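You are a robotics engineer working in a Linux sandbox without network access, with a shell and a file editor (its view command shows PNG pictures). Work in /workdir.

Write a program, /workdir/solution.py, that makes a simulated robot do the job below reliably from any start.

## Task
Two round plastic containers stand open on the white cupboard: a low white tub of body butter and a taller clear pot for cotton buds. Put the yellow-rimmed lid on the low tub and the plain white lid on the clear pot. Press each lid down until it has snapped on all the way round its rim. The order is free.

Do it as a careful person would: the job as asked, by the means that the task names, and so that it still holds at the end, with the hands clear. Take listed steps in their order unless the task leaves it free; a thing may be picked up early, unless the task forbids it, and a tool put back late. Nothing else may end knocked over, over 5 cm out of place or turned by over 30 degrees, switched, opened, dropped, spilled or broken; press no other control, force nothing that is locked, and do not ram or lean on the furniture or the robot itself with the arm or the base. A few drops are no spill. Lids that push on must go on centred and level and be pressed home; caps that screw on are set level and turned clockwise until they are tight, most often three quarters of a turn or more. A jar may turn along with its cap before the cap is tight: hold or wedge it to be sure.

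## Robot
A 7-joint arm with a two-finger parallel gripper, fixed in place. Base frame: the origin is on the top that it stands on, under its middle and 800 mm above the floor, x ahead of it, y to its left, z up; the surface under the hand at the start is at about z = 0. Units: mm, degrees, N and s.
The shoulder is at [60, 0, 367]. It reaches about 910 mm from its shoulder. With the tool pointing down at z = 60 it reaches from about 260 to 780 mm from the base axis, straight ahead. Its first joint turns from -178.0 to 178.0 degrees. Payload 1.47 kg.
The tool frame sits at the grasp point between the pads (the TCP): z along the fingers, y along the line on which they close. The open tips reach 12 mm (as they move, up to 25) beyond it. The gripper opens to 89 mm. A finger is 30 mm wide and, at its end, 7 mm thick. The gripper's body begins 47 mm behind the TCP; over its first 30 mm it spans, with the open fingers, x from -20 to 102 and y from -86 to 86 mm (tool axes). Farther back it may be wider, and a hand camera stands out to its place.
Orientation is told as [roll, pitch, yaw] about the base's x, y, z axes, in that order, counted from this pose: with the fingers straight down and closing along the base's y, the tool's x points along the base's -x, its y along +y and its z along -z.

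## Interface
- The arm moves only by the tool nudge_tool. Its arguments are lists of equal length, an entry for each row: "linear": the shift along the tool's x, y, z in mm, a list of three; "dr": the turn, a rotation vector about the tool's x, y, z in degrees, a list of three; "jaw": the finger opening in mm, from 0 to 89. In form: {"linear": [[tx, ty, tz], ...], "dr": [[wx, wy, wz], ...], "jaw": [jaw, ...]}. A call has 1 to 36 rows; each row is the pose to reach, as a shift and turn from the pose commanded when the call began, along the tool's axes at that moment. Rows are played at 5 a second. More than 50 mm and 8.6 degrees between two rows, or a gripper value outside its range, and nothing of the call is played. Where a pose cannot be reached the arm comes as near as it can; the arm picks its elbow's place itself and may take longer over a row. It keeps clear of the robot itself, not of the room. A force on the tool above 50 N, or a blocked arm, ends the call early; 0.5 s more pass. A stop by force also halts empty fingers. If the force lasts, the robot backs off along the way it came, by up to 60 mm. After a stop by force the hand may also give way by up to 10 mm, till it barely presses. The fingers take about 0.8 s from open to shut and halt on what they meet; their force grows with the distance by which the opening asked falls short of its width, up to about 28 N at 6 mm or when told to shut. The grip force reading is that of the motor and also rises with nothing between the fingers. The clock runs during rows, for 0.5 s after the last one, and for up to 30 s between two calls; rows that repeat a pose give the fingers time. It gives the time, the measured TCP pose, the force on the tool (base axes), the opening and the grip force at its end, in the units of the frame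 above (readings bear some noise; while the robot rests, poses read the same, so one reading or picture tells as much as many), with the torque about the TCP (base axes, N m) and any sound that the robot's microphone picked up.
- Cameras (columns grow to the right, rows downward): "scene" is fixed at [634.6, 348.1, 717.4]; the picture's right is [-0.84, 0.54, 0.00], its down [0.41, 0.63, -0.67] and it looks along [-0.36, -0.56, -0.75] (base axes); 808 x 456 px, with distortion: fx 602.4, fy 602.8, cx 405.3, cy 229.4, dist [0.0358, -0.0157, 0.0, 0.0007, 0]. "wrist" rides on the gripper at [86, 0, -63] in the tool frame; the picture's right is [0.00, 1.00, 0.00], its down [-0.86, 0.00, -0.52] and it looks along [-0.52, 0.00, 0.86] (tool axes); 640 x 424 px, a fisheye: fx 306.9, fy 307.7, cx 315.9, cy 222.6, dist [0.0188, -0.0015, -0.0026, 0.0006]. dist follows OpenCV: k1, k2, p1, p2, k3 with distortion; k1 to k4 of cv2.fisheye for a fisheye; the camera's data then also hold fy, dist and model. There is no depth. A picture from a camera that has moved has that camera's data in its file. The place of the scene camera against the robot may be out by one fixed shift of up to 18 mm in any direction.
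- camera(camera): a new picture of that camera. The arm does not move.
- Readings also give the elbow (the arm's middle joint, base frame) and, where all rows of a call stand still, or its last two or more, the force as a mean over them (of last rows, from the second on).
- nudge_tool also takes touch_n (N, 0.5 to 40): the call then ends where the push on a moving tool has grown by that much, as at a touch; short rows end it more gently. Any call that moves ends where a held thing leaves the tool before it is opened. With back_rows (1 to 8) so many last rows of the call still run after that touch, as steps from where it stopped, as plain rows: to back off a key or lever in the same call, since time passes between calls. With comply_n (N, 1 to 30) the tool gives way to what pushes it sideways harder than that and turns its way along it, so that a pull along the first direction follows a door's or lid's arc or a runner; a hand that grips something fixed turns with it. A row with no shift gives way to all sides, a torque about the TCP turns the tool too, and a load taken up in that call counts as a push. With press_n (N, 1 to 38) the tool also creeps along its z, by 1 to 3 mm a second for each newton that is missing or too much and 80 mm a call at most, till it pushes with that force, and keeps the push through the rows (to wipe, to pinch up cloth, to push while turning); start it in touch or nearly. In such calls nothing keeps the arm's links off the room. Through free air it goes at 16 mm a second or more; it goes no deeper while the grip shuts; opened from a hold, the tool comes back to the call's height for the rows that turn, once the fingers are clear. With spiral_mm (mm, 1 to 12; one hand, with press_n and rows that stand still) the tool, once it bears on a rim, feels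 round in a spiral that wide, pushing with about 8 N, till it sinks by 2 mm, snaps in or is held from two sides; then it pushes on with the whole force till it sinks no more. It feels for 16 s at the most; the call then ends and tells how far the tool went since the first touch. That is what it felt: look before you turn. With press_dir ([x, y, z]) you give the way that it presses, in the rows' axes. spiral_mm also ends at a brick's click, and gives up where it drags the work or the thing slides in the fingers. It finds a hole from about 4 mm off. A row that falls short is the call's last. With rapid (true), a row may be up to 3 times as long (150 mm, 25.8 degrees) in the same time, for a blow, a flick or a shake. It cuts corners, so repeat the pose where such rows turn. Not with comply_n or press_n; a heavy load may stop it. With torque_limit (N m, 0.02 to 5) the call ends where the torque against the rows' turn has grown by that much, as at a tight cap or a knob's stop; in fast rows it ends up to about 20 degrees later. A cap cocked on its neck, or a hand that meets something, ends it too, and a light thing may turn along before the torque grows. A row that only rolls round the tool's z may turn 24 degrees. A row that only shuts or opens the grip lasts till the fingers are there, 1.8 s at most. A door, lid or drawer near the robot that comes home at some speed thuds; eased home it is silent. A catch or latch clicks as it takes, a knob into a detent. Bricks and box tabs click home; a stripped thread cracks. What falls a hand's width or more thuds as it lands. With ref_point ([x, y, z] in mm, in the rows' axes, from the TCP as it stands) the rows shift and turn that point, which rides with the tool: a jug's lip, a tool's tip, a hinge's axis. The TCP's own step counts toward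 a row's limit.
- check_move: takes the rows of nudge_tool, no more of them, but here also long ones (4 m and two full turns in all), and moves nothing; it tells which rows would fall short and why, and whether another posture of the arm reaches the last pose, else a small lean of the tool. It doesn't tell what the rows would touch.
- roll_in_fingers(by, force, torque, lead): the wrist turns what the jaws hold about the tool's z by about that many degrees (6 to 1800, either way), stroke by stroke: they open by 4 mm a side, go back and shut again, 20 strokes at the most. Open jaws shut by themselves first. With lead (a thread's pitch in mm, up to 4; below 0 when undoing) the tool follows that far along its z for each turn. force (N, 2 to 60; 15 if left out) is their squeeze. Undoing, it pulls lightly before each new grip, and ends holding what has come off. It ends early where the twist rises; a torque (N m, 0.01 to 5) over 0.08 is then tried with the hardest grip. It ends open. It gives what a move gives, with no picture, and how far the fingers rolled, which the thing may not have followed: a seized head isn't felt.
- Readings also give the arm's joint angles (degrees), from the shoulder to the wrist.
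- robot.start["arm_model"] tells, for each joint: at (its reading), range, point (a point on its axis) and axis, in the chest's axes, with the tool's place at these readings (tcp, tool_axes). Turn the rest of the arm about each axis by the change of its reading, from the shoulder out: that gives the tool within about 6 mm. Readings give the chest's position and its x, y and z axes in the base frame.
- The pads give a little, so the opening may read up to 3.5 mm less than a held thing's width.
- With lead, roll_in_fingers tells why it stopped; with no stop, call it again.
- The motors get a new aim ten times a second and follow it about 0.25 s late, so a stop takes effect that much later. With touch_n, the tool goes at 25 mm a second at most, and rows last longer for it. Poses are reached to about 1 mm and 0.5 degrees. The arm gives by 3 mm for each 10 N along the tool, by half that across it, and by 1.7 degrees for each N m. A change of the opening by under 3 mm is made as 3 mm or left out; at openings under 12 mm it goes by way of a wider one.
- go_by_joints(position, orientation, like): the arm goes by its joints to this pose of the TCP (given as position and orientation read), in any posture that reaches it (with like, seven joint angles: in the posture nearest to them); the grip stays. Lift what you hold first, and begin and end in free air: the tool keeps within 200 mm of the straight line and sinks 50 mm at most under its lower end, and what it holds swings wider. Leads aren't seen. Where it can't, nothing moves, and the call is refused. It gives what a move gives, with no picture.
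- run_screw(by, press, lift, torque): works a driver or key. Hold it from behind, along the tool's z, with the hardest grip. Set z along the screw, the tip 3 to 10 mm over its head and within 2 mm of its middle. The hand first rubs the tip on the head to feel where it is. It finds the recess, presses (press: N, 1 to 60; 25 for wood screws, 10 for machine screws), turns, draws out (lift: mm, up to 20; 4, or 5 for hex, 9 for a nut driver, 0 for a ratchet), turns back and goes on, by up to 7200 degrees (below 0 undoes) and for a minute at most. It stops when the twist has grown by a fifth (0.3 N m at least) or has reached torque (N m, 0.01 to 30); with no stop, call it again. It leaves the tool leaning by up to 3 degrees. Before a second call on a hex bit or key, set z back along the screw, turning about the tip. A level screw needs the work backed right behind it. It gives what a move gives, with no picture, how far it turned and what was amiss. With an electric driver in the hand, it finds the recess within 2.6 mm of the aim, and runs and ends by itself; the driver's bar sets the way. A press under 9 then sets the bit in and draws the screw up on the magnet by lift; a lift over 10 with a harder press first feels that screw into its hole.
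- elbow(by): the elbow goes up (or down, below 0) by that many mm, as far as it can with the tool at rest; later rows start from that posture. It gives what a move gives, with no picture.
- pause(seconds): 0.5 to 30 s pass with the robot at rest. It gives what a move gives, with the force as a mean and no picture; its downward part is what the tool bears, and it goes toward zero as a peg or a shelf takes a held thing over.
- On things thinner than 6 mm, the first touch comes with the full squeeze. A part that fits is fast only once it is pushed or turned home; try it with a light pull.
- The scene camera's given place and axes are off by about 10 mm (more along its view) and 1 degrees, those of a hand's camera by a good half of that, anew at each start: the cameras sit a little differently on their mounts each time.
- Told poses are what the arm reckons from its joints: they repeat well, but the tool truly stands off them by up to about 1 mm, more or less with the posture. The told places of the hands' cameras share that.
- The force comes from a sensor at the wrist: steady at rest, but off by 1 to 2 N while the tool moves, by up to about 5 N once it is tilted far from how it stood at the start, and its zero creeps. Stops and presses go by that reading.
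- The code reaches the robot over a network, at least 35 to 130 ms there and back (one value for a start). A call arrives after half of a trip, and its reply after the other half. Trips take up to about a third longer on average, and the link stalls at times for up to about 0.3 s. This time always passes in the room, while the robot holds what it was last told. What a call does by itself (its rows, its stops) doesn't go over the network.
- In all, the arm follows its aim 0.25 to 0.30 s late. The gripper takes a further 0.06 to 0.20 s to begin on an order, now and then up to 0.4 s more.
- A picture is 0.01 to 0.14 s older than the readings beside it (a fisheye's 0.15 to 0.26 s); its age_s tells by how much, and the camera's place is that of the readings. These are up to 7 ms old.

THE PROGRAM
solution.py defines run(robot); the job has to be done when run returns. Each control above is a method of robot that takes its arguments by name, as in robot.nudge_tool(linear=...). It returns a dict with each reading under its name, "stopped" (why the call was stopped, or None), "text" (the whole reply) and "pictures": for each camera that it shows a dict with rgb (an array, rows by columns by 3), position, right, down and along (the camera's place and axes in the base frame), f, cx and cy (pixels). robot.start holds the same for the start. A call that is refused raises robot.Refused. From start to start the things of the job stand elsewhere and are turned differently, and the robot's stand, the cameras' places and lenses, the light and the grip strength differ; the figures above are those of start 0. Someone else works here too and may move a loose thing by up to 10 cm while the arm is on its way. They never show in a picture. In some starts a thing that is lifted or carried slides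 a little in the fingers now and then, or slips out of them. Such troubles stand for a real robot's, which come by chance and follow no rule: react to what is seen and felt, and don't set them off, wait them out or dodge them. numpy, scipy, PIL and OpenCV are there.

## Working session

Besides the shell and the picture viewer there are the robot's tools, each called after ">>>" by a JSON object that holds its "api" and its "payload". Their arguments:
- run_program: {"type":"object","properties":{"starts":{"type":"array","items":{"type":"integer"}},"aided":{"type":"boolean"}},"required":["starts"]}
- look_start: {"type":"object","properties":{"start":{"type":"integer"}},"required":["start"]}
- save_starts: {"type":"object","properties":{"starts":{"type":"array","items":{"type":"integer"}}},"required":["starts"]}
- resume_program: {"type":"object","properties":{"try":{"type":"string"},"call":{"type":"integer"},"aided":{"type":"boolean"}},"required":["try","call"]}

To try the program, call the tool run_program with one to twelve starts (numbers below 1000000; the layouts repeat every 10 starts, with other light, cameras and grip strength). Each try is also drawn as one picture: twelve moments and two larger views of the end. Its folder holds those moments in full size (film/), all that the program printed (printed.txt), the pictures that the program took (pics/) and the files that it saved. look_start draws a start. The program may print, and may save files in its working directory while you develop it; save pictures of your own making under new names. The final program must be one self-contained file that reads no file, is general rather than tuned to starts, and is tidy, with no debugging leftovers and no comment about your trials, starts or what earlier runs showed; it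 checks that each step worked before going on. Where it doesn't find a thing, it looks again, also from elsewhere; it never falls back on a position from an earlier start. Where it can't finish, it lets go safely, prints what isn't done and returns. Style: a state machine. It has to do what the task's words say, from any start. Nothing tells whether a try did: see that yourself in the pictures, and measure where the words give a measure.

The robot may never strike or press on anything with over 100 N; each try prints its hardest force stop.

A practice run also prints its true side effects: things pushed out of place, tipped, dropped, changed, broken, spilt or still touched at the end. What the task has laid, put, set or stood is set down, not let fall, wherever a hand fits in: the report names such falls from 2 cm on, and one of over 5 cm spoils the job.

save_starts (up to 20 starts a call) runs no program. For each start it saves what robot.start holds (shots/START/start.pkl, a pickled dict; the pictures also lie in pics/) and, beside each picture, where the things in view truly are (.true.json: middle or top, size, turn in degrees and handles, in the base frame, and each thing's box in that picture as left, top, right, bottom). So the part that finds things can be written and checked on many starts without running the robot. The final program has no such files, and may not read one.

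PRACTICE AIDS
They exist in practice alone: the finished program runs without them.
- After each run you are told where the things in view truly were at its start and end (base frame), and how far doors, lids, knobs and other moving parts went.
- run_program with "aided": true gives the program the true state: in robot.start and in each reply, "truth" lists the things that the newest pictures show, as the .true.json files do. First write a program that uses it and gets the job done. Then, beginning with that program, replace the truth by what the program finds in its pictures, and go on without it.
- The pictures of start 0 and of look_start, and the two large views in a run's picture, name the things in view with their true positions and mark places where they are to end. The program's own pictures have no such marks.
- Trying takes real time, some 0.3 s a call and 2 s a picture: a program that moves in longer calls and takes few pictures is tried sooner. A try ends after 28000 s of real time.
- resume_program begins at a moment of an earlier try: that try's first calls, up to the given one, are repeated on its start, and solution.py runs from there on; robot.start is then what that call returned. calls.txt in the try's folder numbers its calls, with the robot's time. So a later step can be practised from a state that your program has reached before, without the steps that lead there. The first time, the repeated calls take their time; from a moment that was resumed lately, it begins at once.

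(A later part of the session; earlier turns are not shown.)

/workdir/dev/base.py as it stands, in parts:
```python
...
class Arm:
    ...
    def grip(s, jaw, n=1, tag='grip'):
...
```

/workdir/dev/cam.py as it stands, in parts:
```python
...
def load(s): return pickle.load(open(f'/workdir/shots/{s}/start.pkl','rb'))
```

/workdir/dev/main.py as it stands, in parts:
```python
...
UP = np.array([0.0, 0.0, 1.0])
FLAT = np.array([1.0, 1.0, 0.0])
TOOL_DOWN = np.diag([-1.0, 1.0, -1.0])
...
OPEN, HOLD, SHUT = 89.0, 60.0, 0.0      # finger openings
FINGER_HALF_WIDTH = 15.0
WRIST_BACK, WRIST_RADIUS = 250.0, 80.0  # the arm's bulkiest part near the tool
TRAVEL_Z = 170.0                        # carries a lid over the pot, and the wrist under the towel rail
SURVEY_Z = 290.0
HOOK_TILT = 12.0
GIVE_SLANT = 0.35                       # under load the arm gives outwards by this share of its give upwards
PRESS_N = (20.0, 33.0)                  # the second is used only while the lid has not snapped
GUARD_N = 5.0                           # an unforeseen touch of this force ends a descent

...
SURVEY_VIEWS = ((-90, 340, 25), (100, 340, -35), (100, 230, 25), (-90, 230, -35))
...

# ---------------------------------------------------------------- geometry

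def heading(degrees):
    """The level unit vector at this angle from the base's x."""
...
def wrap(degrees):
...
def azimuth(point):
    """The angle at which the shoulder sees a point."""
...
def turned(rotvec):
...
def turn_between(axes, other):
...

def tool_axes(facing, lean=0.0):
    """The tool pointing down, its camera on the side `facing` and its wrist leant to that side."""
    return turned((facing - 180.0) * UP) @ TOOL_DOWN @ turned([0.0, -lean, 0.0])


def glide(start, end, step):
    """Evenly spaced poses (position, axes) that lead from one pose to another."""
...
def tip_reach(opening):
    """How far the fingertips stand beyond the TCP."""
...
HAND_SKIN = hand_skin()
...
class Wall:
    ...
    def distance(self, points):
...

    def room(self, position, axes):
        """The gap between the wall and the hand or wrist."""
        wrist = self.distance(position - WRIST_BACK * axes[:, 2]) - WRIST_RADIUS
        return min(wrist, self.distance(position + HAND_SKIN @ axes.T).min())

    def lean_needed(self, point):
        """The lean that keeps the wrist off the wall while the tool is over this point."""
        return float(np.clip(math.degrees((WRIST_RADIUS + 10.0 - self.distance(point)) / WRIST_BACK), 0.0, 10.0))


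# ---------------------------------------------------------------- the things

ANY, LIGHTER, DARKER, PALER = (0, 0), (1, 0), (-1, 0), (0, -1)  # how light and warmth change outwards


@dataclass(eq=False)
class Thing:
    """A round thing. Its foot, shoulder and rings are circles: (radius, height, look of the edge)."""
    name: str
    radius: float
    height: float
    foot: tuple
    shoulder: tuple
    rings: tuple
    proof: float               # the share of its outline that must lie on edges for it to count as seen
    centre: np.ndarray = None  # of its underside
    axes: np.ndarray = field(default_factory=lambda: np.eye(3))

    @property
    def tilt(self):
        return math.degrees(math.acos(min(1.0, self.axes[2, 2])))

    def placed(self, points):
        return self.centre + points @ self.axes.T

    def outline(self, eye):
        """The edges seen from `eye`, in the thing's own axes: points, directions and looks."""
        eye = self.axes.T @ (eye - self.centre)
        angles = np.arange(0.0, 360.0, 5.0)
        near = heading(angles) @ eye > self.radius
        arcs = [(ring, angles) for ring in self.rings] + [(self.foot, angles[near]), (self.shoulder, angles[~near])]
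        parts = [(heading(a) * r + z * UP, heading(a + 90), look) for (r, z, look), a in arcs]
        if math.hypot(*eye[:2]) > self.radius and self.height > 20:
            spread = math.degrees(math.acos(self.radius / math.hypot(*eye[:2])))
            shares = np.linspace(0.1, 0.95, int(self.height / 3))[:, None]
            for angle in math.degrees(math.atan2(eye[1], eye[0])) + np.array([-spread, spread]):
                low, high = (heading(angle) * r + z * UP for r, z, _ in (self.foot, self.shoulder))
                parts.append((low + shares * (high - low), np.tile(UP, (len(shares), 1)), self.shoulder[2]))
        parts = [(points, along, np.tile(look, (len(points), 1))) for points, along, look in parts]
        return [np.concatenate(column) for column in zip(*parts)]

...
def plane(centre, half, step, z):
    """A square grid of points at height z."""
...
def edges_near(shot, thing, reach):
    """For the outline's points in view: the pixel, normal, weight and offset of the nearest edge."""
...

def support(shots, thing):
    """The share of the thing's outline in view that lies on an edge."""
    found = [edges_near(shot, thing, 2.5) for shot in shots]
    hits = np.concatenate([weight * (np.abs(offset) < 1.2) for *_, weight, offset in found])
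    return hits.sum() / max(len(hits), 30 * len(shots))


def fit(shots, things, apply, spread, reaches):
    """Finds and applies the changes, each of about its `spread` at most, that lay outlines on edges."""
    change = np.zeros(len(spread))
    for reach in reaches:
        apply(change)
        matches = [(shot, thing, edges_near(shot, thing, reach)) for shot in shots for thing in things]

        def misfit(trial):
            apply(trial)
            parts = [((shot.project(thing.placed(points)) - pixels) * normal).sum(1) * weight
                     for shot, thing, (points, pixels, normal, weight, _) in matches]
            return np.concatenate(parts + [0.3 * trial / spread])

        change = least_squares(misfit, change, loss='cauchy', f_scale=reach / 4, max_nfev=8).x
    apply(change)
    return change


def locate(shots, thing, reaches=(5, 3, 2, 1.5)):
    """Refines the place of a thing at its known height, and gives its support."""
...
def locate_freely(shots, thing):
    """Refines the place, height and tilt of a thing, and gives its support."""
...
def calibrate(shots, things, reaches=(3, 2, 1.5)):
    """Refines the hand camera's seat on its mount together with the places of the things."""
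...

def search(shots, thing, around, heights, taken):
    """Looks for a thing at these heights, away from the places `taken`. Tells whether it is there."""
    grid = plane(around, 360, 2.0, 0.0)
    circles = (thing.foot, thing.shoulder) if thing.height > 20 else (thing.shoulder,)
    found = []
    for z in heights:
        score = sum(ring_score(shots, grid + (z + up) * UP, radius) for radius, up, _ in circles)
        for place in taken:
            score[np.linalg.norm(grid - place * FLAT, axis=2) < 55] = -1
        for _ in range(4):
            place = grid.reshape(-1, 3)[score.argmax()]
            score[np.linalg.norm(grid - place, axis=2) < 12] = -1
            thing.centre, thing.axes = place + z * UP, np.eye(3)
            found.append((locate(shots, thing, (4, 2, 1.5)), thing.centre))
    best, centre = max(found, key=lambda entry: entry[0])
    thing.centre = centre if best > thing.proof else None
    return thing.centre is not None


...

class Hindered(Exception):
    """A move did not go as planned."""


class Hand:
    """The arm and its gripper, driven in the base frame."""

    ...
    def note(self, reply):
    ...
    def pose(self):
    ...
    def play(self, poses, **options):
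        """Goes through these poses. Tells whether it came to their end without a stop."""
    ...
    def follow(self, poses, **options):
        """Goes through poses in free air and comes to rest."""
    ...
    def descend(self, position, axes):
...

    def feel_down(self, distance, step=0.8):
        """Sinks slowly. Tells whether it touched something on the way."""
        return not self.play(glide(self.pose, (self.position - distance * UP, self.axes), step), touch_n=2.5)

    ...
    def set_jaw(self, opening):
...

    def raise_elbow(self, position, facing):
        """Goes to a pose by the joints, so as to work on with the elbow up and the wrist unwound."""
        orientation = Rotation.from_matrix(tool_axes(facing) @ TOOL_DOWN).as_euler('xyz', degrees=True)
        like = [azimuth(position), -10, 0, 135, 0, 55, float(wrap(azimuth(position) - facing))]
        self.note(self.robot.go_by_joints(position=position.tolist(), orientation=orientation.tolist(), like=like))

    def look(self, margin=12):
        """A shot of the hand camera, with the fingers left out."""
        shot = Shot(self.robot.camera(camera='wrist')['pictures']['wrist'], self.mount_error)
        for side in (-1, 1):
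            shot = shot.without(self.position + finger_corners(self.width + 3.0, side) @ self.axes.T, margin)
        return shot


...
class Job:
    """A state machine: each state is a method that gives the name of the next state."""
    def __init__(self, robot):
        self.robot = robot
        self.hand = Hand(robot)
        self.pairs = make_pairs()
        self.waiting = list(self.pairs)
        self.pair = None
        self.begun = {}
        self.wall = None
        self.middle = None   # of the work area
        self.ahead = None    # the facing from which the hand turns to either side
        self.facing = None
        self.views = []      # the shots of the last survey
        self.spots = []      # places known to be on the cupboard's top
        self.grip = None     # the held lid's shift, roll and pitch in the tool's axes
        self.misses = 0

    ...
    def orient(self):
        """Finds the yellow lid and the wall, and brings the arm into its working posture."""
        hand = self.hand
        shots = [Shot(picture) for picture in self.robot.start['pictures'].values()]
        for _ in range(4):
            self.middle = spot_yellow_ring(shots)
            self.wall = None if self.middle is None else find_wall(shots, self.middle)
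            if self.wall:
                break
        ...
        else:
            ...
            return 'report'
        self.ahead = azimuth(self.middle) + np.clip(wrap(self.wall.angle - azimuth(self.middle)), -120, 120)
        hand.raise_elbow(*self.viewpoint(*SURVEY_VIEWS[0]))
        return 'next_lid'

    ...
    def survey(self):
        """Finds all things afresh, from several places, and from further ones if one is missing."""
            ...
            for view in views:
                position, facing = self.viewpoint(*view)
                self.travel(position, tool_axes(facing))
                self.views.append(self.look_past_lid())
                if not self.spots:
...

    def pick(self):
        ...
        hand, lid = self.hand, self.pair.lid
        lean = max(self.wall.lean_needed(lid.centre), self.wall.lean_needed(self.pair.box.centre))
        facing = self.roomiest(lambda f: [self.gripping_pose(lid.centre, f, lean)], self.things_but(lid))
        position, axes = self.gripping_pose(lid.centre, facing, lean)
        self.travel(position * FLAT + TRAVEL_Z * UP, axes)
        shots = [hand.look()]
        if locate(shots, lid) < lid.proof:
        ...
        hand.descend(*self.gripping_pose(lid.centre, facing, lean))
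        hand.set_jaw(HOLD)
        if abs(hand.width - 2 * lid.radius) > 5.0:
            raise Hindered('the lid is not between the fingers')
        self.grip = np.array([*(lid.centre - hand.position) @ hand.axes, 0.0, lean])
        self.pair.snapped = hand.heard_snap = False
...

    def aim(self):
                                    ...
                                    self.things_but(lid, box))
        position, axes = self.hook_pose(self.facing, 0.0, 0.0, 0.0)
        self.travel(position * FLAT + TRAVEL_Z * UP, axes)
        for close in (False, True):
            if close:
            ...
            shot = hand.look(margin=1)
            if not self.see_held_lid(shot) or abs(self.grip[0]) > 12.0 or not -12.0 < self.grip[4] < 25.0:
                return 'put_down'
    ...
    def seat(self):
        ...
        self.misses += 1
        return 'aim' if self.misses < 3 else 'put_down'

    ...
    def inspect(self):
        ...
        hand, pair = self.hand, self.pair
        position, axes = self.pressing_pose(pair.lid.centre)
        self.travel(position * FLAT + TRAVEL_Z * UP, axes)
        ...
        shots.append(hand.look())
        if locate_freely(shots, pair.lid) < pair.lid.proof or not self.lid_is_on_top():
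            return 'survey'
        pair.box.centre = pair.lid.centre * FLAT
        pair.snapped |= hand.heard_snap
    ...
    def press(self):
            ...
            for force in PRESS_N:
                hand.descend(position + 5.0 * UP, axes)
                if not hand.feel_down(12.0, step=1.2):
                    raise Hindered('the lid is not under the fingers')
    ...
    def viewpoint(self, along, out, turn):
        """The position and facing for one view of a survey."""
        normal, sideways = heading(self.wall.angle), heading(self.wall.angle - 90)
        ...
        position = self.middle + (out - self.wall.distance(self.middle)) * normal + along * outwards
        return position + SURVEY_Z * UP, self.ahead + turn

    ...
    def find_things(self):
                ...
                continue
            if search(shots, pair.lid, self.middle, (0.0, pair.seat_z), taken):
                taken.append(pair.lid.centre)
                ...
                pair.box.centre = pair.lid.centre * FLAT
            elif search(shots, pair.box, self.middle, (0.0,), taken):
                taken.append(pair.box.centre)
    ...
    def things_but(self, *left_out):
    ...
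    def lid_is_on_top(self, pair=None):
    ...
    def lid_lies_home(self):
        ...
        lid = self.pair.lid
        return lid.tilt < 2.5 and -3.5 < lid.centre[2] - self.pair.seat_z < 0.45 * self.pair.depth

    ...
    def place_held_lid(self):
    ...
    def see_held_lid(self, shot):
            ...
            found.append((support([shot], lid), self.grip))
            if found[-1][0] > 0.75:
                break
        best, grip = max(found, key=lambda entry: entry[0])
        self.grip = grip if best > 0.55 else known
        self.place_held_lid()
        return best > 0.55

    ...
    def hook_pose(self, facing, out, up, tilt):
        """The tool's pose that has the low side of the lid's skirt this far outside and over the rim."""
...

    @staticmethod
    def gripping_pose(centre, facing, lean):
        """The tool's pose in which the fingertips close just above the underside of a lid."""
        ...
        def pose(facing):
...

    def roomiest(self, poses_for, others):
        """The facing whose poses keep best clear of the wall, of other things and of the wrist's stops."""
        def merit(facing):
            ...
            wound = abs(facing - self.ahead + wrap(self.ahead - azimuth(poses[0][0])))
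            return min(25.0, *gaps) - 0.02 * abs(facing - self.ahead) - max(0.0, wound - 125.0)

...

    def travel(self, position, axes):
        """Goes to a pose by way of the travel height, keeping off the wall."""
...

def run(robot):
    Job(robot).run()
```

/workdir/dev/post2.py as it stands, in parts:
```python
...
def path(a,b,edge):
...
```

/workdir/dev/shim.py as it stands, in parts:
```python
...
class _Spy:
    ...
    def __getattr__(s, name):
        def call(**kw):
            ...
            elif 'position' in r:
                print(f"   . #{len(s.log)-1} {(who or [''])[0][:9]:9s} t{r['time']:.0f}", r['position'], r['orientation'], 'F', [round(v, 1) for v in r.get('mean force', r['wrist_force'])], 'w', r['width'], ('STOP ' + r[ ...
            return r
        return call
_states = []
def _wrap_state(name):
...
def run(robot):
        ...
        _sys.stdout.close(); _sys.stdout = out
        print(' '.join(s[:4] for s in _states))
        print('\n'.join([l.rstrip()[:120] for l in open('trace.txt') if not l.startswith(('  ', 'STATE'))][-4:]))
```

```bash
cd /workdir; cp dev/main.py dev/main_v1.py; cat > dev/edit1.py <<'E'
import re
s=open('/workdir/dev/main.py').read()
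def sub(a,b,n=1):
    global s
    assert s.count(a)>=1,(a,s.count(a))
    assert n!=1 or s.count(a)==1,(a,s.count(a))
    s=s.replace(a,b)
def between(a,b,new):
    global s
    i=s.index(a); j=s.index(b,i); s=s[:i]+new+s[j:]

between("WRIST_BACK, WRIST_RADIUS","SURVEY_Z","TRAVEL_Z = 145.0                        # carries a lid over the pot\n")
sub("HOOK_TILT = 12.0\n","HOOK_TILT = 12.0\nTURNING_ROOM = 130.0                    # the hand turns and travels at least this far from the wall\nFOREARM_ROOM = 170.0                    # keeps the forearm's bulge well off the towel rail on the wall\n")
sub('''def tool_axes(facing, lean=0.0):
    """The tool pointing down, its camera on the side `facing` and its wrist leant to that side."""''','''def tool_axes(facing, lean=0.0):
    """The tool pointing down, with its camera on the side `facing` and its wrist leant to that side."""''')
between('''    def room(self, position, axes):''','''# ---------------------------------------------------------------- the things''','''    def room(self, position, axes):
        """The gap between the wall and the hand."""
        return self.distance(position + HAND_SKIN @ axes.T).min()

    def staging_point(self, position):
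        """The nearest point from which the hand is free to turn and travel."""
        out, up = max(0.0, TURNING_ROOM - self.distance(position)), max(0.0, TRAVEL_Z - position[2])
        return position + out * heading(self.angle) + up * UP


class Linkage:
    """The arm's chain of joints."""
    FOREARM_BULGE = np.array([[36.0, -86.0, 8.0], [84.0, -68.0, 77.0]])  # along the forearm, the elbow's axis and across

    def __init__(self, start):
        model, chest = start['arm_model'], np.array(start['chest position'])
        self.rest, self.axes = np.array(model['at']), np.array(model['axis'])
        self.pivots = chest + model['point']
        self.tool = chest + model['tcp'], np.transpose(model['tool_axes'])

    def shape(self, joints):
        """The tool's pose, and the middle line of the forearm's bulge, at these joint angles."""
        turn, shift, pivots, axes = np.eye(3), np.zeros(3), [], []
        for pivot, axis, swing in zip(self.pivots, self.axes, turned(self.axes * (joints - self.rest)[:, None])):
            pivots.append(turn @ pivot + shift)
            axes.append(turn @ axis)
            turn, shift = turn @ swing, shift + turn @ (pivot - swing @ pivot)
        bulge = pivots[3] + self.FOREARM_BULGE @ [axes[4], axes[3], np.cross(axes[4], axes[3])]
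        return turn @ self.tool[0] + shift, turn @ self.tool[1], bulge

    def solve(self, position, axes, twist):
        """The joint angles that reach a pose with the elbow up and the upper arm so twisted, or None."""
        def miss(others):
            reached = self.shape(np.insert(others, 2, twist))
            return np.concatenate([reached[0] - position, 3.0 * turn_between(reached[1], axes)])

        facing = math.degrees(math.atan2(axes[1, 0], axes[0, 0]))
        guess = [azimuth(position) - twist / 2, 10.0, 130.0, 0.0, 45.0, wrap(azimuth(position) - facing)]
        result = least_squares(miss, guess, method='lm', max_nfev=200)
        return np.insert(result.x, 2, twist) if result.cost < 1.0 else None

    def posture(self, wall, *poses):
        """The joint angles for the first pose, with a twist that keeps the forearm off the wall in all of them."""
        choices = []
        for twist in np.arange(-45.0, 46.0, 15.0):
            joints = [self.solve(*pose, twist) for pose in poses]
            if all(angles is not None for angles in joints):
                room = min(FOREARM_ROOM, *(wall.distance(self.shape(angles)[2]).min() for angles in joints))
                choices.append((room - 0.3 * abs(twist), joints[0].tolist()))
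        if not choices:
            raise Hindered('the place is out of reach')
        return max(choices)[1]


''')
sub('''class Hindered(Exception):
    """A move did not go as planned."""


''','')
sub('''# ---------------------------------------------------------------- geometry
''','''class Hindered(Exception):
    """A step did not go as planned."""


# ---------------------------------------------------------------- geometry
''')
between('''def support(shots, thing):''','''def fit(''','''def support(shots, thing):
    """The share of the thing's outline in view that lies on an edge."""
    hits = []
    for shot in shots:
        slack = max(1.0, 170.0 / np.linalg.norm(shot.origin - thing.centre))
        *_, weight, offset = edges_near(shot, thing, 2.5 * slack)
        hits.extend(weight * (np.abs(offset) < 1.2 * slack))
    return sum(hits) / max(len(hits), 30 * len(shots))


''')
sub('''    def feel_down(self, distance, step=0.8):
        """Sinks slowly. Tells whether it touched something on the way."""
        return not self.play(glide(self.pose, (self.position - distance * UP, self.axes), step), touch_n=2.5)''','''    def feel_down(self, distance, step=0.5):
        """Sinks slowly. Tells whether it touched something on the way."""
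        return not self.play(glide(self.pose, (self.position - distance * UP, self.axes), step), touch_n=2.0)''')
between('''    def raise_elbow(''','''    def look(''','''    def swing_to(self, position, axes, joints):
        """Goes to a pose by the joints, so as to work on in the posture that they give."""
        orientation = Rotation.from_matrix(axes @ TOOL_DOWN).as_euler('xyz', degrees=True)
        self.note(self.robot.go_by_joints(position=position.tolist(), orientation=orientation.tolist(), like=joints))
        if self.stopped:
            raise Hindered(self.stopped)

''')
sub('''        self.hand = Hand(robot)
''','''        self.hand = Hand(robot)
        self.linkage = Linkage(robot.start)
''')
sub('''"""Finds the yellow lid and the wall, and brings the arm into its working posture."""''','''"""Finds the yellow lid and the wall, which tell where the work area is."""''')
sub('''        hand.raise_elbow(*self.viewpoint(*SURVEY_VIEWS[0]))
''','')
sub('''                position, facing = self.viewpoint(*view)
                self.travel(position, tool_axes(facing))
''','''                self.travel(self.viewpoint(*view))
''')
between('''        lean = max(self.wall.lean_needed(lid.centre)''','''        hand.set_jaw(HOLD)''','''        facing = self.roomiest(lambda f: [self.gripping_pose(f)], self.things_but(lid))
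        position, axes = self.gripping_pose(facing)
        self.travel((position * FLAT + (TRAVEL_Z + 25.0) * UP, axes), (position, axes))
        shots = [hand.look()]
        if locate(shots, lid) < lid.proof:
            return 'survey'
        hand.descend(*self.gripping_pose(facing, 22.0))
        shots.append(hand.look())
        if locate(shots[-1:], lid) < 0.7 * lid.proof:
            return 'survey'
        if self.views and not self.lid_is_on_top():
            calibrate(self.views + shots, self.things_but())
            locate(shots[-1:], lid)
        self.views = []
        hand.descend(*self.gripping_pose(facing))
''')
sub("@ hand.axes, 0.0, lean])","@ hand.axes, 0.0, 0.0])")
between('''        position, axes = self.hook_pose(self.facing, 0.0, 0.0, 0.0)''','''        for close in''','''        position, axes = self.hook_pose(self.facing, 0.0, 0.0, 0.0)
        self.travel((position * FLAT + TRAVEL_Z * UP, axes), (position, axes))
''')
between('''        position, axes = self.pressing_pose(pair.lid.centre)''','''        shots = [hand.look()]''','''        self.facing = self.roomiest(lambda f: [self.pressing_pose(pair.lid.centre, f)], self.things_but(pair.lid, pair.box))
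        position, axes = self.pressing_pose(pair.lid.centre, self.facing)
        self.travel((position + 65.0 * UP, axes), (position, axes))
''')
sub('''                hand.descend(position + 5.0 * UP, axes)
                if not hand.feel_down(12.0, step=1.2):''','''                hand.descend(position + 4.0 * UP, axes)
                if not hand.feel_down(10.0):''')
sub('''        """The position and facing for one view of a survey."""''','''        """The pose for one view of a survey. A held lid is kept low."""''')
sub("return position + SURVEY_Z * UP, self.ahead + turn","return position + (SURVEY_Z if self.grip is None else TRAVEL_Z) * UP, tool_axes(self.ahead + turn)")
sub('''        self.travel(position * FLAT + TRAVEL_Z * UP, axes)
        self.hand.play(''','''        self.travel((position * FLAT + TRAVEL_Z * UP, axes), (position, axes))
        self.hand.play(''')
between('''    @staticmethod
    def gripping_pose''','''    def roomiest''','''    def gripping_pose(self, facing, up=0.0):
        """The tool's pose in which the fingertips close just above the lid's underside, or higher by `up`."""
        return self.pair.lid.centre + (tip_reach(73.0) + 2.0 + up) * UP, tool_axes(facing)

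    def pressing_pose(self, centre, facing):
        """The tool's pose in which the shut fingertips touch the top of a lid at this place."""
        return centre + (self.pair.lid.height + tip_reach(SHUT)) * UP, tool_axes(facing)

''')
sub("wound - 125.0","wound - 112.0")
between('''    def travel(self, position, axes):''','''def run(robot)''','''    def travel(self, pose, *later):
        """Goes to a pose over all things and off the wall, in a posture that also suits the `later` poses."""
        hand = self.hand
        start, end = self.wall.staging_point(hand.position), (self.wall.staging_point(pose[0]), pose[1])
        if np.linalg.norm(start - hand.position) > 2.0:
            risen = hand.position * FLAT + start[2] * UP, hand.axes
            hand.follow(glide(hand.pose, risen, 20.0) + glide(risen, (start, hand.axes), 20.0))
        hand.swing_to(*end, self.linkage.posture(self.wall, end, pose, *later))
        hand.follow(glide(hand.pose, pose, 15.0))


''')
open('/workdir/dev/main.py','w').write(s)
E
python3 dev/edit1.py && cat > dev/sup.py <<'E'
import sys,pickle,re; sys.path.insert(0,'/workdir/dev')
from main import *
np.set_printoptions(precision=1,suppress=True,linewidth=170)
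class R:
    Refused=KeyError
    def camera(s,camera): return s.r
rng=np.random.default_rng(0)
for run in sys.argv[1:]:
    log=pickle.load(open(f'/workdir/runs/{run}/log.pkl','rb')); r=R(); r.start=log[0][2]; j=Job(r); n=0; h=j.hand; cnt={}
    for l in open(f'/workdir/runs/{run}/trace.txt'):
        m=re.match(r'   \. #(\d+)',l)
        if m:
            n=int(m.group(1))
            if log[n][0]=='camera': r.r=log[n][2]
            else: h.note(log[n][2])
        if l.startswith('   calibrate'): h.mount_error[:]=eval(l[12:])
        m=re.match(r'   see_held_lid True grip \[(.*?)\]',l)
        if m:
            j.pair=j.pairs[0] if h.width<72.6 else j.pairs[1]; g=np.array(m.group(1).split(),float); shot=h.look(margin=1)
            k=('held',j.pair.lid.name); cnt[k]=cnt.get(k,0)+1
            if cnt[k]>3: continue
            j.grip=g; j.place_held_lid(); s0=support([shot],j.pair.lid); wrong=[]
            for _ in range(25):
                guess=g+rng.normal(0,1,5)*[6,0.5,9,0,8]
                def apply(c): j.grip=guess+c; j.place_held_lid()
                fit([shot],[j.pair.lid],apply,np.array([6.0,1.5,6.0,0.5,8.0]),(10,6,3,2,1.5))
                if np.abs(j.grip-g).max()>2: wrong.append(support([shot],j.pair.lid))
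            print(run,n,'held',j.pair.lid.name[4:10],'%.2f'%s0,'wrong',len(wrong),np.sort(wrong)[::-1][:4].round(2).tolist())
        m=re.match(r'   locate (\w+).*?\[(.*?)\] sup (\S+)',l)
        if m and m.group(1) in('white','yellow'):
            t=j.pairs[m.group(1)=='white'].lid; t.axes=np.eye(3); c=np.array(m.group(2).split(),float); t.centre=c; shot=h.look()
            k=(t.name,h.position[2]>100); cnt[k]=cnt.get(k,0)+1
            if cnt[k]>2: continue
            s0=locate([shot],t); wrong=[]
            for a in range(0,360,45):
                for d in (8,20,50):
                    t.centre=c+d*heading(a); s=locate([shot],t)
                    if np.linalg.norm(t.centre-c)>3: wrong.append(s)
            print(run,n,'z %3.0f'%h.position[2],t.name[4:10],m.group(3),'-> %.2f'%s0,'wrong',np.sort(wrong)[::-1][:3].round(2).tolist())
E
python3 dev/sup.py 013_start0 014_start1 014_start5 014_start7
```

```text
013_start0 11 z 170 yellow 0.97 -> 0.98 wrong [0.33, 0.33, 0.31]
013_start0 13 z  42 yellow 0.83 -> 0.87 wrong [0.3, 0.26, 0.26]
013_start0 13 z  42 yellow 0.83 -> 0.88 wrong [0.29, 0.27, 0.26]
013_start0 18 held yellow 0.84 wrong 20 [0.77, 0.77, 0.77, 0.6]
013_start0 20 held yellow 0.85 wrong 19 [0.75, 0.62, 0.62, 0.57]
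013_start0 25 held yellow 0.85 wrong 20 [0.69, 0.62, 0.58, 0.51]
013_start0 68 z 169 white  0.88 -> 0.88 wrong [0.31, 0.27, 0.27]
013_start0 70 z  42 white  0.62 -> 0.76 wrong [0.27, 0.26, 0.26]
013_start0 80 z 170 white  0.87 -> 0.87 wrong [0.3, 0.28, 0.26]
013_start0 82 z  42 white  0.73 -> 0.80 wrong [0.3, 0.29, 0.28]
013_start0 87 held white  0.89 wrong 21 [0.67, 0.66, 0.65, 0.65]
013_start0 89 held white  0.87 wrong 20 [0.7, 0.7, 0.69, 0.69]
013_start0 94 held white  0.87 wrong 23 [0.7, 0.65, 0.65, 0.64]
014_start1 11 z 170 yellow 0.99 -> 0.99 wrong [0.25, 0.25, 0.24]
014_start1 13 z  42 yellow 0.86 -> 0.90 wrong [0.26, 0.22, 0.22]
014_start1 13 z  42 yellow 0.88 -> 0.92 wrong [0.26, 0.24, 0.23]
014_start1 18 held yellow 0.85 wrong 17 [0.51, 0.5, 0.47, 0.43]
014_start1 20 held yellow 0.84 wrong 13 [0.59, 0.58, 0.47, 0.43]
014_start1 25 held yellow 0.84 wrong 19 [0.61, 0.59, 0.5, 0.5]
014_start1 68 z 170 white  0.84 -> 0.84 wrong [0.35, 0.31, 0.28]
014_start1 70 z  42 white  0.67 -> 0.76 wrong [0.28, 0.26, 0.26]
014_start1 70 z  42 white  0.70 -> 0.78 wrong [0.29, 0.28, 0.28]
014_start1 75 held white  0.82 wrong 22 [0.64, 0.64, 0.63, 0.63]
014_start1 77 held white  0.83 wrong 19 [0.64, 0.55, 0.51, 0.43]
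014_start1 82 held white  0.88 wrong 20 [0.64, 0.63, 0.63, 0.63]
014_start5 11 z 170 yellow 0.99 -> 0.99 wrong [0.32, 0.28, 0.28]
014_start5 13 z  42 yellow 0.68 -> 0.82 wrong [0.29, 0.28, 0.28]
014_start5 13 z  42 yellow 0.76 -> 0.88 wrong [0.29, 0.26, 0.24]
014_start5 26 z 170 yellow 0.99 -> 0.99 wrong [0.28, 0.28, 0.27]
014_start5 90 held yellow 0.84 wrong 20 [0.63, 0.51, 0.5, 0.49]
014_start5 92 held yellow 0.85 wrong 18 [0.59, 0.59, 0.58, 0.51]
014_start5 97 held yellow 0.83 wrong 22 [0.58, 0.57, 0.57, 0.53]
014_start5 140 z 170 white  0.82 -> 0.82 wrong [0.27, 0.25, 0.24]
014_start5 142 z  42 white  0.52 -> 0.67 wrong [0.31, 0.31, 0.28]
014_start5 152 z 170 white  0.84 -> 0.84 wrong [0.3, 0.29, 0.27]
014_start5 154 z  42 white  0.50 -> 0.66 wrong [0.29, 0.29, 0.27]
014_start7 11 z 170 yellow 0.99 -> 0.99 wrong [0.28, 0.28, 0.27]
014_start7 13 z  44 yellow 0.76 -> 0.87 wrong [0.32, 0.28, 0.25]
014_start7 13 z  44 yellow 0.85 -> 0.89 wrong [0.33, 0.3, 0.25]
014_start7 18 held yellow 0.86 wrong 17 [0.65, 0.55, 0.47, 0.47]
014_start7 20 held yellow 0.87 wrong 19 [0.58, 0.57, 0.49, 0.49]
014_start7 24 held yellow 0.84 wrong 18 [0.68, 0.56, 0.48, 0.47]
014_start7 58 z 169 yellow 0.99 -> 0.99 wrong [0.28, 0.28, 0.27]
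014_start7 100 z 170 white  0.85 -> 0.85 wrong [0.33, 0.3, 0.29]
014_start7 102 z  42 white  0.56 -> 0.71 wrong [0.26, 0.26, 0.24]
014_start7 102 z  42 white  0.82 -> 0.82 wrong [0.26, 0.24, 0.23]
014_start7 107 held white  0.87 wrong 21 [0.63, 0.62, 0.62, 0.6]
014_start7 109 held white  0.89 wrong 21 [0.68, 0.68, 0.67, 0.66]
014_start7 114 held white  0.94 wrong 22 [0.67, 0.67, 0.64, 0.63]
```

```bash
cd /workdir; cat > dev/ed.py <<'E'
class Ed:
    def __init__(s,p='/workdir/dev/main.py'): s.p=p; s.t=open(p).read()
    def sub(s,a,b):
        assert s.t.count(a)==1,(a,s.t.count(a)); s.t=s.t.replace(a,b)
    def between(s,a,b,new):
        assert s.t.count(a)==1,(a,s.t.count(a)); i=s.t.index(a); j=s.t.index(b,i); s.t=s.t[:i]+new+s.t[j:]
    def __enter__(s): return s
    def __exit__(s,e,*a):
        if e is None: open(s.p,'w').write(s.t)
E
cd dev; python3 - <<'E'
from ed import Ed
with Ed() as e:
    e.sub('''def search(shots, thing, around, heights, taken):
    """Looks for a thing at these heights, away from the places `taken`. Tells whether it is there."""
    grid = plane(around, 360, 2.0, 0.0)
    circles = (thing.foot, thing.shoulder) if thing.height > 20 else (thing.shoulder,)''','''def search(shots, thing, around, span, heights, taken=()):
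    """Looks for a thing at these heights, away from the places `taken`. Tells whether it is there."""
    grid = plane(around, span, 2.0, 0.0)
    circles = (thing.foot, thing.shoulder) if thing.tall else (thing.shoulder,)''')
    e.sub('''    best, centre = max(found, key=lambda entry: entry[0])
    thing.centre = centre if best > thing.proof else None
''','''    best, thing.centre = max(found, key=lambda entry: entry[0])
    if best < thing.proof and (thing.tall or locate_freely(shots, thing) < thing.proof):
        thing.centre = None
''')
    e.sub("and self.height > 20:","and self.tall:")
    e.sub('''    @property
    def tilt(self):''','''    @property
    def tall(self):
        return self.height > self.radius

    @property
    def tilt(self):''')
    e.sub("search(shots, pair.lid, self.middle, (0.0, pair.seat_z), taken)","search(shots, pair.lid, self.middle, WORK_SPAN, (0.0, pair.seat_z, pair.box.height), taken)")
    e.sub("search(shots, pair.box, self.middle, (0.0,), taken)","search(shots, pair.box, self.middle, WORK_SPAN, (0.0,), taken)")
    e.sub("HOOK_TILT = 12.0\n","WORK_SPAN = 360.0                       # things are looked for this far from where the yellow lid first lay\nHOOK_TILT = 12.0\n")
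    e.sub('''        if locate_freely(shots, pair.lid) < pair.lid.proof or not self.lid_is_on_top():
            return 'survey'
''','''        if not search(shots, pair.lid, pair.lid.centre, 60.0, (pair.seat_z, pair.box.height)):
            return 'survey'
        locate_freely(shots, pair.lid)
''')
    e.sub("lid.tilt < 2.5 and -3.5 < lid.centre[2] - self.pair.seat_z < 0.45 * self.pair.depth","lid.tilt < 3.0 and -3.5 < lid.centre[2] - self.pair.seat_z < 0.55 * self.pair.depth")
    e.sub("not -12.0 < self.grip[4] < 25.0","abs(self.grip[4]) > 15.0")
    e.sub("self.misses < 3","self.misses < 5")
    e.sub("found[-1][0] > 0.75","found[-1][0] > 0.8")
    e.sub("grip if best > 0.55 else known","grip if best > 0.65 else known")
    e.sub("return best > 0.55","return best > 0.65")
with Ed('/workdir/dev/shim.py') as e:
    e.sub("r.get('heard') or '')","r.get('heard') or '', _arm(r))")
    e.sub("_states = []","""_job = []
_init = Job.__init__
def _newinit(self, robot): _init(self, robot); _job.append(self)
Job.__init__ = _newinit
def _arm(r):
    j = _job[0]
    if not j.wall: return ''
    b = j.linkage.shape(np.array(r['joint angles']))[2]; b = np.linspace(*b, 4)
    return 'tw%.0f rail%.0f' % (r['joint angles'][2], (np.hypot(j.wall.distance(b) - 55, b[:, 2] - 524) - 53).min())
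_states = []""")
    e.sub("        print(' '.join(s[:4] for s in _states))","        print(' '.join(s[:4] for s in _states), '| rail', min(int(l.split('rail')[-1]) for l in open('trace.txt') if ' rail' in l), '| t', [r['time'] for _, _, r, _ in spy.log if 'time' in r][-1])")
E
cd ..; cat dev/main.py dev/shim.py > solution.py; python3 -m pyflakes dev/main.py 2>/dev/null; python3 -c "import solution"
```

```text
(no output)
```

>>> {"api": "run_program", "payload": {"starts": [7], "aided": true}}

```text
start 7: the program ran to its end; ended at 352 s after 195 calls; force stops 0; side effects: none; picture: runs/017_start7/film.png
truly, at the start (base frame, mm): body butter jar middle [585.0, -226.0, 25.0], turned -44.0 degrees; cotton bud pot middle [612.0, 69.0, 46.0], turned 24.0 degrees; lid middle [450.0, -150.0, 5.0], turned 180.0 degrees; cotton bud pot cap middle [450.0, 0.0, 6.0], turned 180.0 degrees; cotton bud middle [601.0, 49.0, 40.0], turned -30.0 degrees; cotton bud middle [591.0, 59.0, 40.0], turned -66.0 degrees; cotton bud middle [614.0, 46.0, 40.0], turned 6.0 degrees; cotton bud middle [590.0, 74.0, 40.0], turned -102.0 degrees; cotton bud middle [627.0, 52.0, 40.0], turned 42.0 degrees; cotton bud middle [597.0, 86.0, 40.0], turned -138.0 degrees; cotton bud middle [634.0, 64.0, 40.0], turned 78.0 degrees; cotton bud middle [610.0, 92.0, 40.0], turned -174.0 degrees; cotton bud middle [633.0, 78.0, 40.0], turned 114.0 degrees; cotton bud middle [624.0, 89.0, 40.0], turned 150.0 degrees
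truly, at the end (base frame, mm): body butter jar middle [585.0, -228.0, 25.0], turned -44.0 degrees; cotton bud pot middle [617.0, 67.0, 46.0], turned 25.0 degrees; cotton bud pot cap middle [617.0, 67.0, 88.0], turned -180.0 degrees; cotton bud middle [621.0, 45.0, 39.0], turned 7.0 degrees; cotton bud middle [602.0, 84.0, 39.0], turned -138.0 degrees; cotton bud middle [613.0, 90.0, 39.0], turned -173.0 degrees; cotton bud middle [639.0, 61.0, 39.0], turned 78.0 degrees; cotton bud middle [627.0, 87.0, 39.0], turned 151.0 degrees; cotton bud middle [638.0, 76.0, 39.0], turned 115.0 degrees; lid middle [585.0, -228.0, 48.0], turned -172.0 degrees; hair oil bottle middle [900.0, 200.0, 4.0], turned 180.0 degrees; warming cup middle [947.0, 86.0, -20.0], turned 60.0 degrees; oil warmer switch middle [924.0, -48.0, -10.0], turned to -12.0 degrees (shut -12.0, open 12.0); oil warmer middle [960.0, -104.0, -30.0], turned 180.0 degrees
truly, parts that move: oil warmer switch turns from -12 (shut) to 12 (open) degrees: -12 at the start, -12 to -12 on the way, -12 at the end; left cupboard door turns from 0 (shut) to 108 (open) degrees: 0 at the start, 0 to 0 on the way, 0 at the end
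orie surv pick aim seat rele insp pres insp surv pick aim seat rele insp pres insp pres insp pres insp | rail 54 | t 352.1
Done: the yellow-rimmed lid snapped on the low tub.
Done: the white lid snapped on the clear pot.
```

```bash
cd /workdir; grep -vE 'camera|^   \. ' runs/017_start7/trace.txt | cut -c1-130; python3 dev/tr.py 017_start7 12 42 | grep -E '^#' | grep -v camera | cut -c1-150
```

```text
STATE orient
STATE survey
   calibrate [0.06, 1.41, 12.43, 0.2, 0.21, 0.35]
   search yellow-rimmed lid [ 450.1 -150.8    0. ] sup 0.99
   search white lid [450.4  -0.6   0. ] sup 0.90
   search low tub [ 584.9 -226.9    0. ] sup 0.71
   search clear pot [612.5  68.1   0. ] sup 0.73
   calibrate [0.74, 0.86, 12.62, 0.17, 0.1, 0.32]
STATE pick
   roomiest 87 wall 90.0 room 73 things 40
   locate yellow-rimmed lid [ 450.8 -150.7    0. ] sup 0.99
   locate yellow-rimmed lid [ 451.1 -151.     0. ] sup 0.90
   calibrate [-0.51, 0.29, 12.6, 0.09, 0.3, 0.36]
   locate yellow-rimmed lid [ 450.3 -150.4    0. ] sup 0.90
STATE aim
   roomiest 87 wall 90.0 room -3 things 124
   see_held_lid True grip [-0.9  0.5 20.8  0.  -0.3] at [ 584.6 -226.   123.9] tilt 0.3 sup 0.86
   locate low tub [ 585.4 -226.4    0. ] sup 0.65
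   see_held_lid True grip [-0.8  0.5 21.1  0.  -0.3] at [ 585.2 -226.3   76.6] tilt 0.3 sup 0.83
   locate low tub [ 585.5 -226.     0. ] sup 0.58
STATE seat
   see_held_lid True grip [ 0.5  0.2 22.   0.1 -0.2] at [ 585.7 -228.3   44.6] tilt 0.3 sup 0.86
STATE release
STATE inspect
   roomiest 87 wall 90.0 room -5 things 137
   search yellow-rimmed lid [ 585.  -227.4   44.8] sup 0.90
   locate_freely yellow-rimmed lid [ 585.  -227.3   44.9] tilt 0.8 sup 0.89
STATE press
STATE inspect
   roomiest 87 wall 90.0 room -4 things 136
   search yellow-rimmed lid [ 585.6 -227.6   44.8] sup 0.92
   locate_freely yellow-rimmed lid [ 585.7 -228.    43.7] tilt 0.6 sup 0.91
STATE survey
   search yellow-rimmed lid [ 584.9 -227.3   44.8] sup 0.92
   search white lid [450.5  -0.4   0. ] sup 0.90
   search clear pot [612.6  68.5   0. ] sup 0.73
STATE pick
   roomiest 92 wall 90.0 room 223 things 54
   locate white lid [450.6  -0.1   0. ] sup 0.84
   locate white lid [450.5  -0.1   0. ] sup 0.84
   calibrate [-0.88, 0.69, 12.61, 0.12, 0.34, 0.39]
   locate white lid [450.2  -0.5   0. ] sup 0.85
STATE aim
   roomiest 92 wall 90.0 room 292 things 200
   see_held_lid True grip [ 0.2  0.  19.5 -0.3 -0.3] at [611.4  69.2 125.7] tilt 0.6 sup 0.87
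   locate clear pot [612.   68.9   0. ] sup 0.87
   see_held_lid True grip [-0.4  0.1 19.7 -0.3 -0.3] at [611.6  67.6 118.5] tilt 0.2 sup 0.81
   locate clear pot [612.4  68.4   0. ] sup 0.89
STATE seat
   see_held_lid True grip [-0.5  0.3 19.7 -0.3 -0.3] at [612.6  64.9  83.3] tilt 0.3 sup 0.89
STATE release
STATE inspect
   roomiest 92 wall 90.0 room 288 things 196
   search white lid [612.6  64.9  83. ] sup 0.79
   locate_freely white lid [612.6  65.3  84. ] tilt 0.4 sup 0.78
STATE press
STATE inspect
   roomiest 92 wall 90.0 room 289 things 197
   search white lid [614.1  64.8  83. ] sup 0.80
   locate_freely white lid [614.   64.5  80.2] tilt 7.4 sup 0.68
STATE press
STATE inspect
   roomiest 92 wall 90.0 room 288 things 196
   search white lid [614.8  66.1  83. ] sup 0.79
   locate_freely white lid [614.7  65.4  79.6] tilt 7.9 sup 0.69
STATE press
STATE inspect
   roomiest 92 wall 90.0 room 289 things 197
   search white lid [617.6  67.8  83. ] sup 0.82
   locate_freely white lid [617.7  67.5  82.3] tilt 0.6 sup 0.83
Done: the yellow-rimmed lid snapped on the low tub.
Done: the white lid snapped on the clear pot.
#13 swing_to  t23 [449.6,-151.2,169.7] [-0.3,0.0,-93.0] F [-0.3,0.1,0.2] w 88.9   tw-29 rail102
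#14 travel    t24 [450.5,-149.7,170.7] [0.2,0.0,-93.0] F [0.1,0.0,-0.2] w 88.9   tw-29 rail102
#16 descend   t30 [451.3,-151.0,41.2] [0.2,0.0,-93.0] F [0.2,0.1,-0.2] w 88.9   tw-14 rail57
#18 descend   t33 [450.0,-150.1,20.5] [0.2,0.0,-93.0] F [0.0,0.1,0.1] w 88.9   tw-12 rail54
#19 set_jaw   t34 [450.0,-150.0,20.5] [0.2,0.0,-93.0] F [-0.0,0.1,0.3] w 72.0   tw-12 rail54
#20 rise      t35 [449.6,-149.9,32.0] [0.2,0.0,-93.0] F [-0.0,0.3,-0.3] w 70.9   tw-14 rail57
#21 travel    t38 [450.8,-149.9,145.4] [-0.2,-0.1,-93.0] F [-0.1,0.2,-0.2] w 70.9   tw-28 rail96
#22 swing_to  t40 [585.3,-154.4,145.2] [0.0,0.0,-92.9] F [-0.4,-0.1,-0.3] w 70.9   tw-42 rail138
#23 travel    t41 [584.1,-225.0,144.7] [0.0,0.0,-92.9] F [0.1,0.1,-0.2] w 70.9   tw-40 rail97
#25 descend   t44 [584.8,-225.4,97.7] [0.0,0.0,-92.9] F [0.1,0.2,-0.4] w 70.9   tw-37 rail85
#27 descend   t46 [585.8,-217.7,85.0] [0.0,-11.3,-93.3] F [-0.1,-0.4,-0.2] w 70.6   tw-41 rail130
#28 seat      t49 [585.3,-222.1,72.8] [0.1,-11.9,-92.8] F [0.0,0.1,-0.3] w 70.6   tw-41 rail131
#29 seat      t51 [585.2,-228.8,67.1] [0.2,0.6,-93.3] F [-0.1,0.1,-0.5] w 70.6   tw-34 rail73
#30 feel_down t53 [585.4,-229.0,66.6] [0.2,0.5,-93.3] F [0.1,0.2,0.3] w 70.6 STOP row 6: touch  tw-34 rail73
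#32 set_jaw   t55 [584.4,-228.4,66.4] [0.2,0.5,-93.3] F [0.1,0.2,-0.0] w 88.9   tw-34 rail73
#33 travel    t57 [585.2,-153.9,144.7] [0.3,0.5,-93.3] F [0.1,0.5,-0.3] w 88.9   tw-39 rail132
#34 swing_to  t58 [585.3,-153.6,144.6] [-0.1,0.1,-93.3] F [0.1,-0.1,0.3] w 88.9   tw-41 rail138
#35 travel    t60 [586.7,-228.6,144.9] [-0.1,0.1,-92.8] F [0.1,-0.0,-0.3] w 88.9   tw-41 rail98
#37 descend   t63 [585.9,-228.3,114.4] [0.3,-0.2,-92.8] F [0.1,-0.0,-0.1] w 88.9   tw-38 rail88
#39 set_jaw   t65 [585.9,-228.3,114.3] [0.3,-0.2,-92.8] F [0.2,0.0,-0.1] w 0.0   tw-38 rail88
#40 descend   t67 [584.7,-227.6,84.0] [-0.1,0.1,-92.9] F [0.2,-0.0,-0.1] w 0.0   tw-36 rail79
#41 feel_down t70 [585.0,-227.4,78.5] [-0.1,0.1,-92.9] F [0.1,0.0,0.8] w 0.0 STOP row 13: the force on the tool changed by as much   tw-35 rail78
#42 push_down t73 [585.0,-227.8,77.0] [0.8,-0.1,-92.9] F [-1.8,1.3,17.6] w 0.0  snap tw-34 rail77
```

View /workdir/runs/017_start7/film.png

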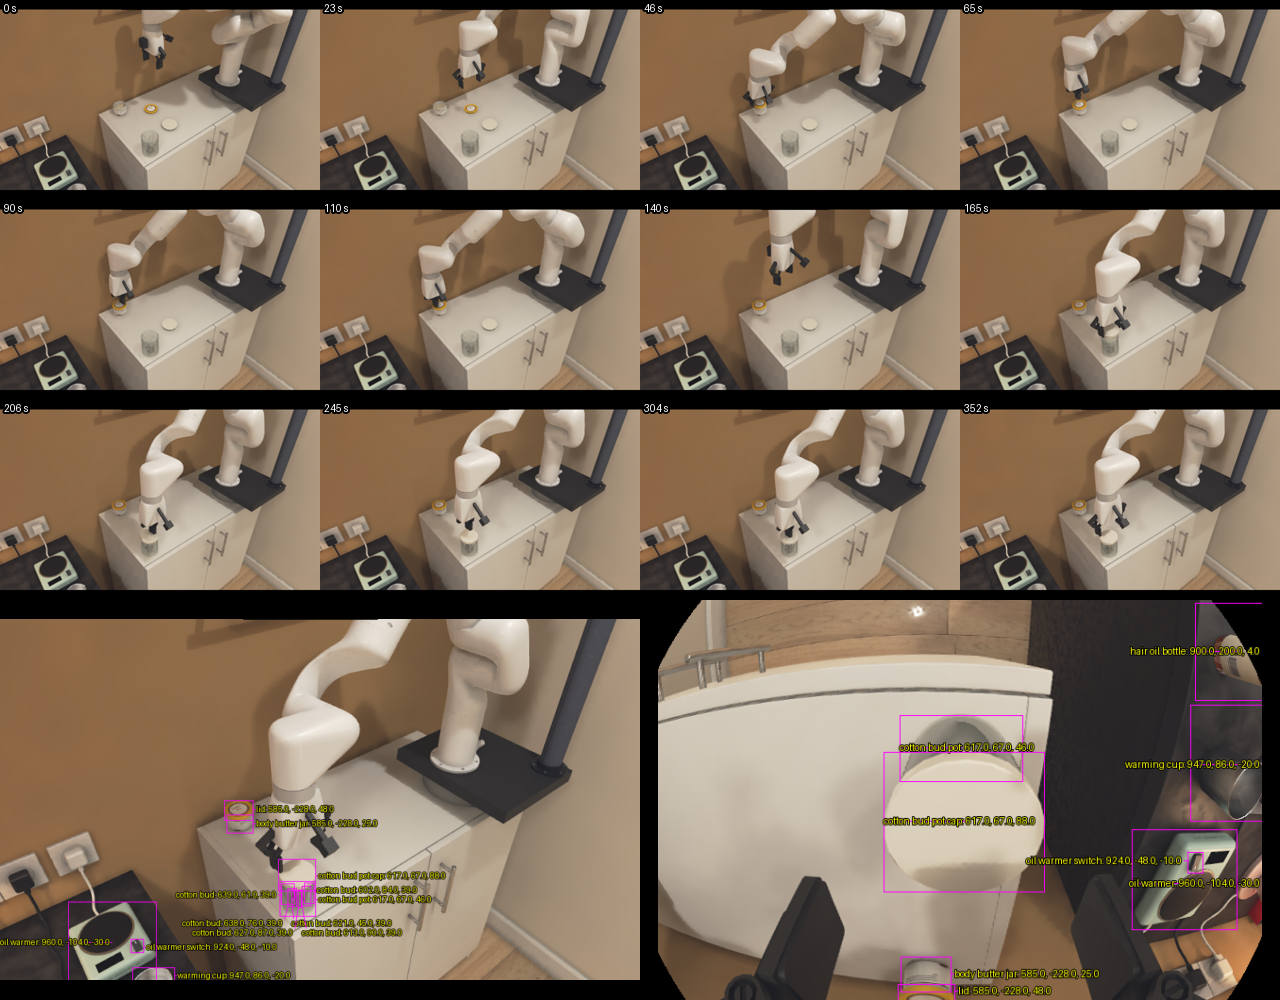

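```bash
cd /workdir/dev; python3 - <<'E'
from ed import Ed
with Ed() as e:
    e.between('''def locate_freely(''','''def calibrate(''','''def locate_freely(shots, thing):
    """Lets a located thing also rise and tilt, if that fits clearly better, and gives its support."""
    centre, axes, level = thing.centre, thing.axes, support(shots, thing)

    def apply(change):
        thing.centre, thing.axes = centre + change[:3], turned([*change[3:], 0.0]) @ axes

    fit(shots, [thing], apply, np.full(5, 6.0), (8, 5, 3, 2, 1.5))
    if support(shots, thing) < level + 0.05:
        apply(np.zeros(5))
    return support(shots, thing)


''')
E
cd ..; cat dev/main.py dev/shim.py > solution.py; python3 -c "import solution"
```

```text
(no output)
```

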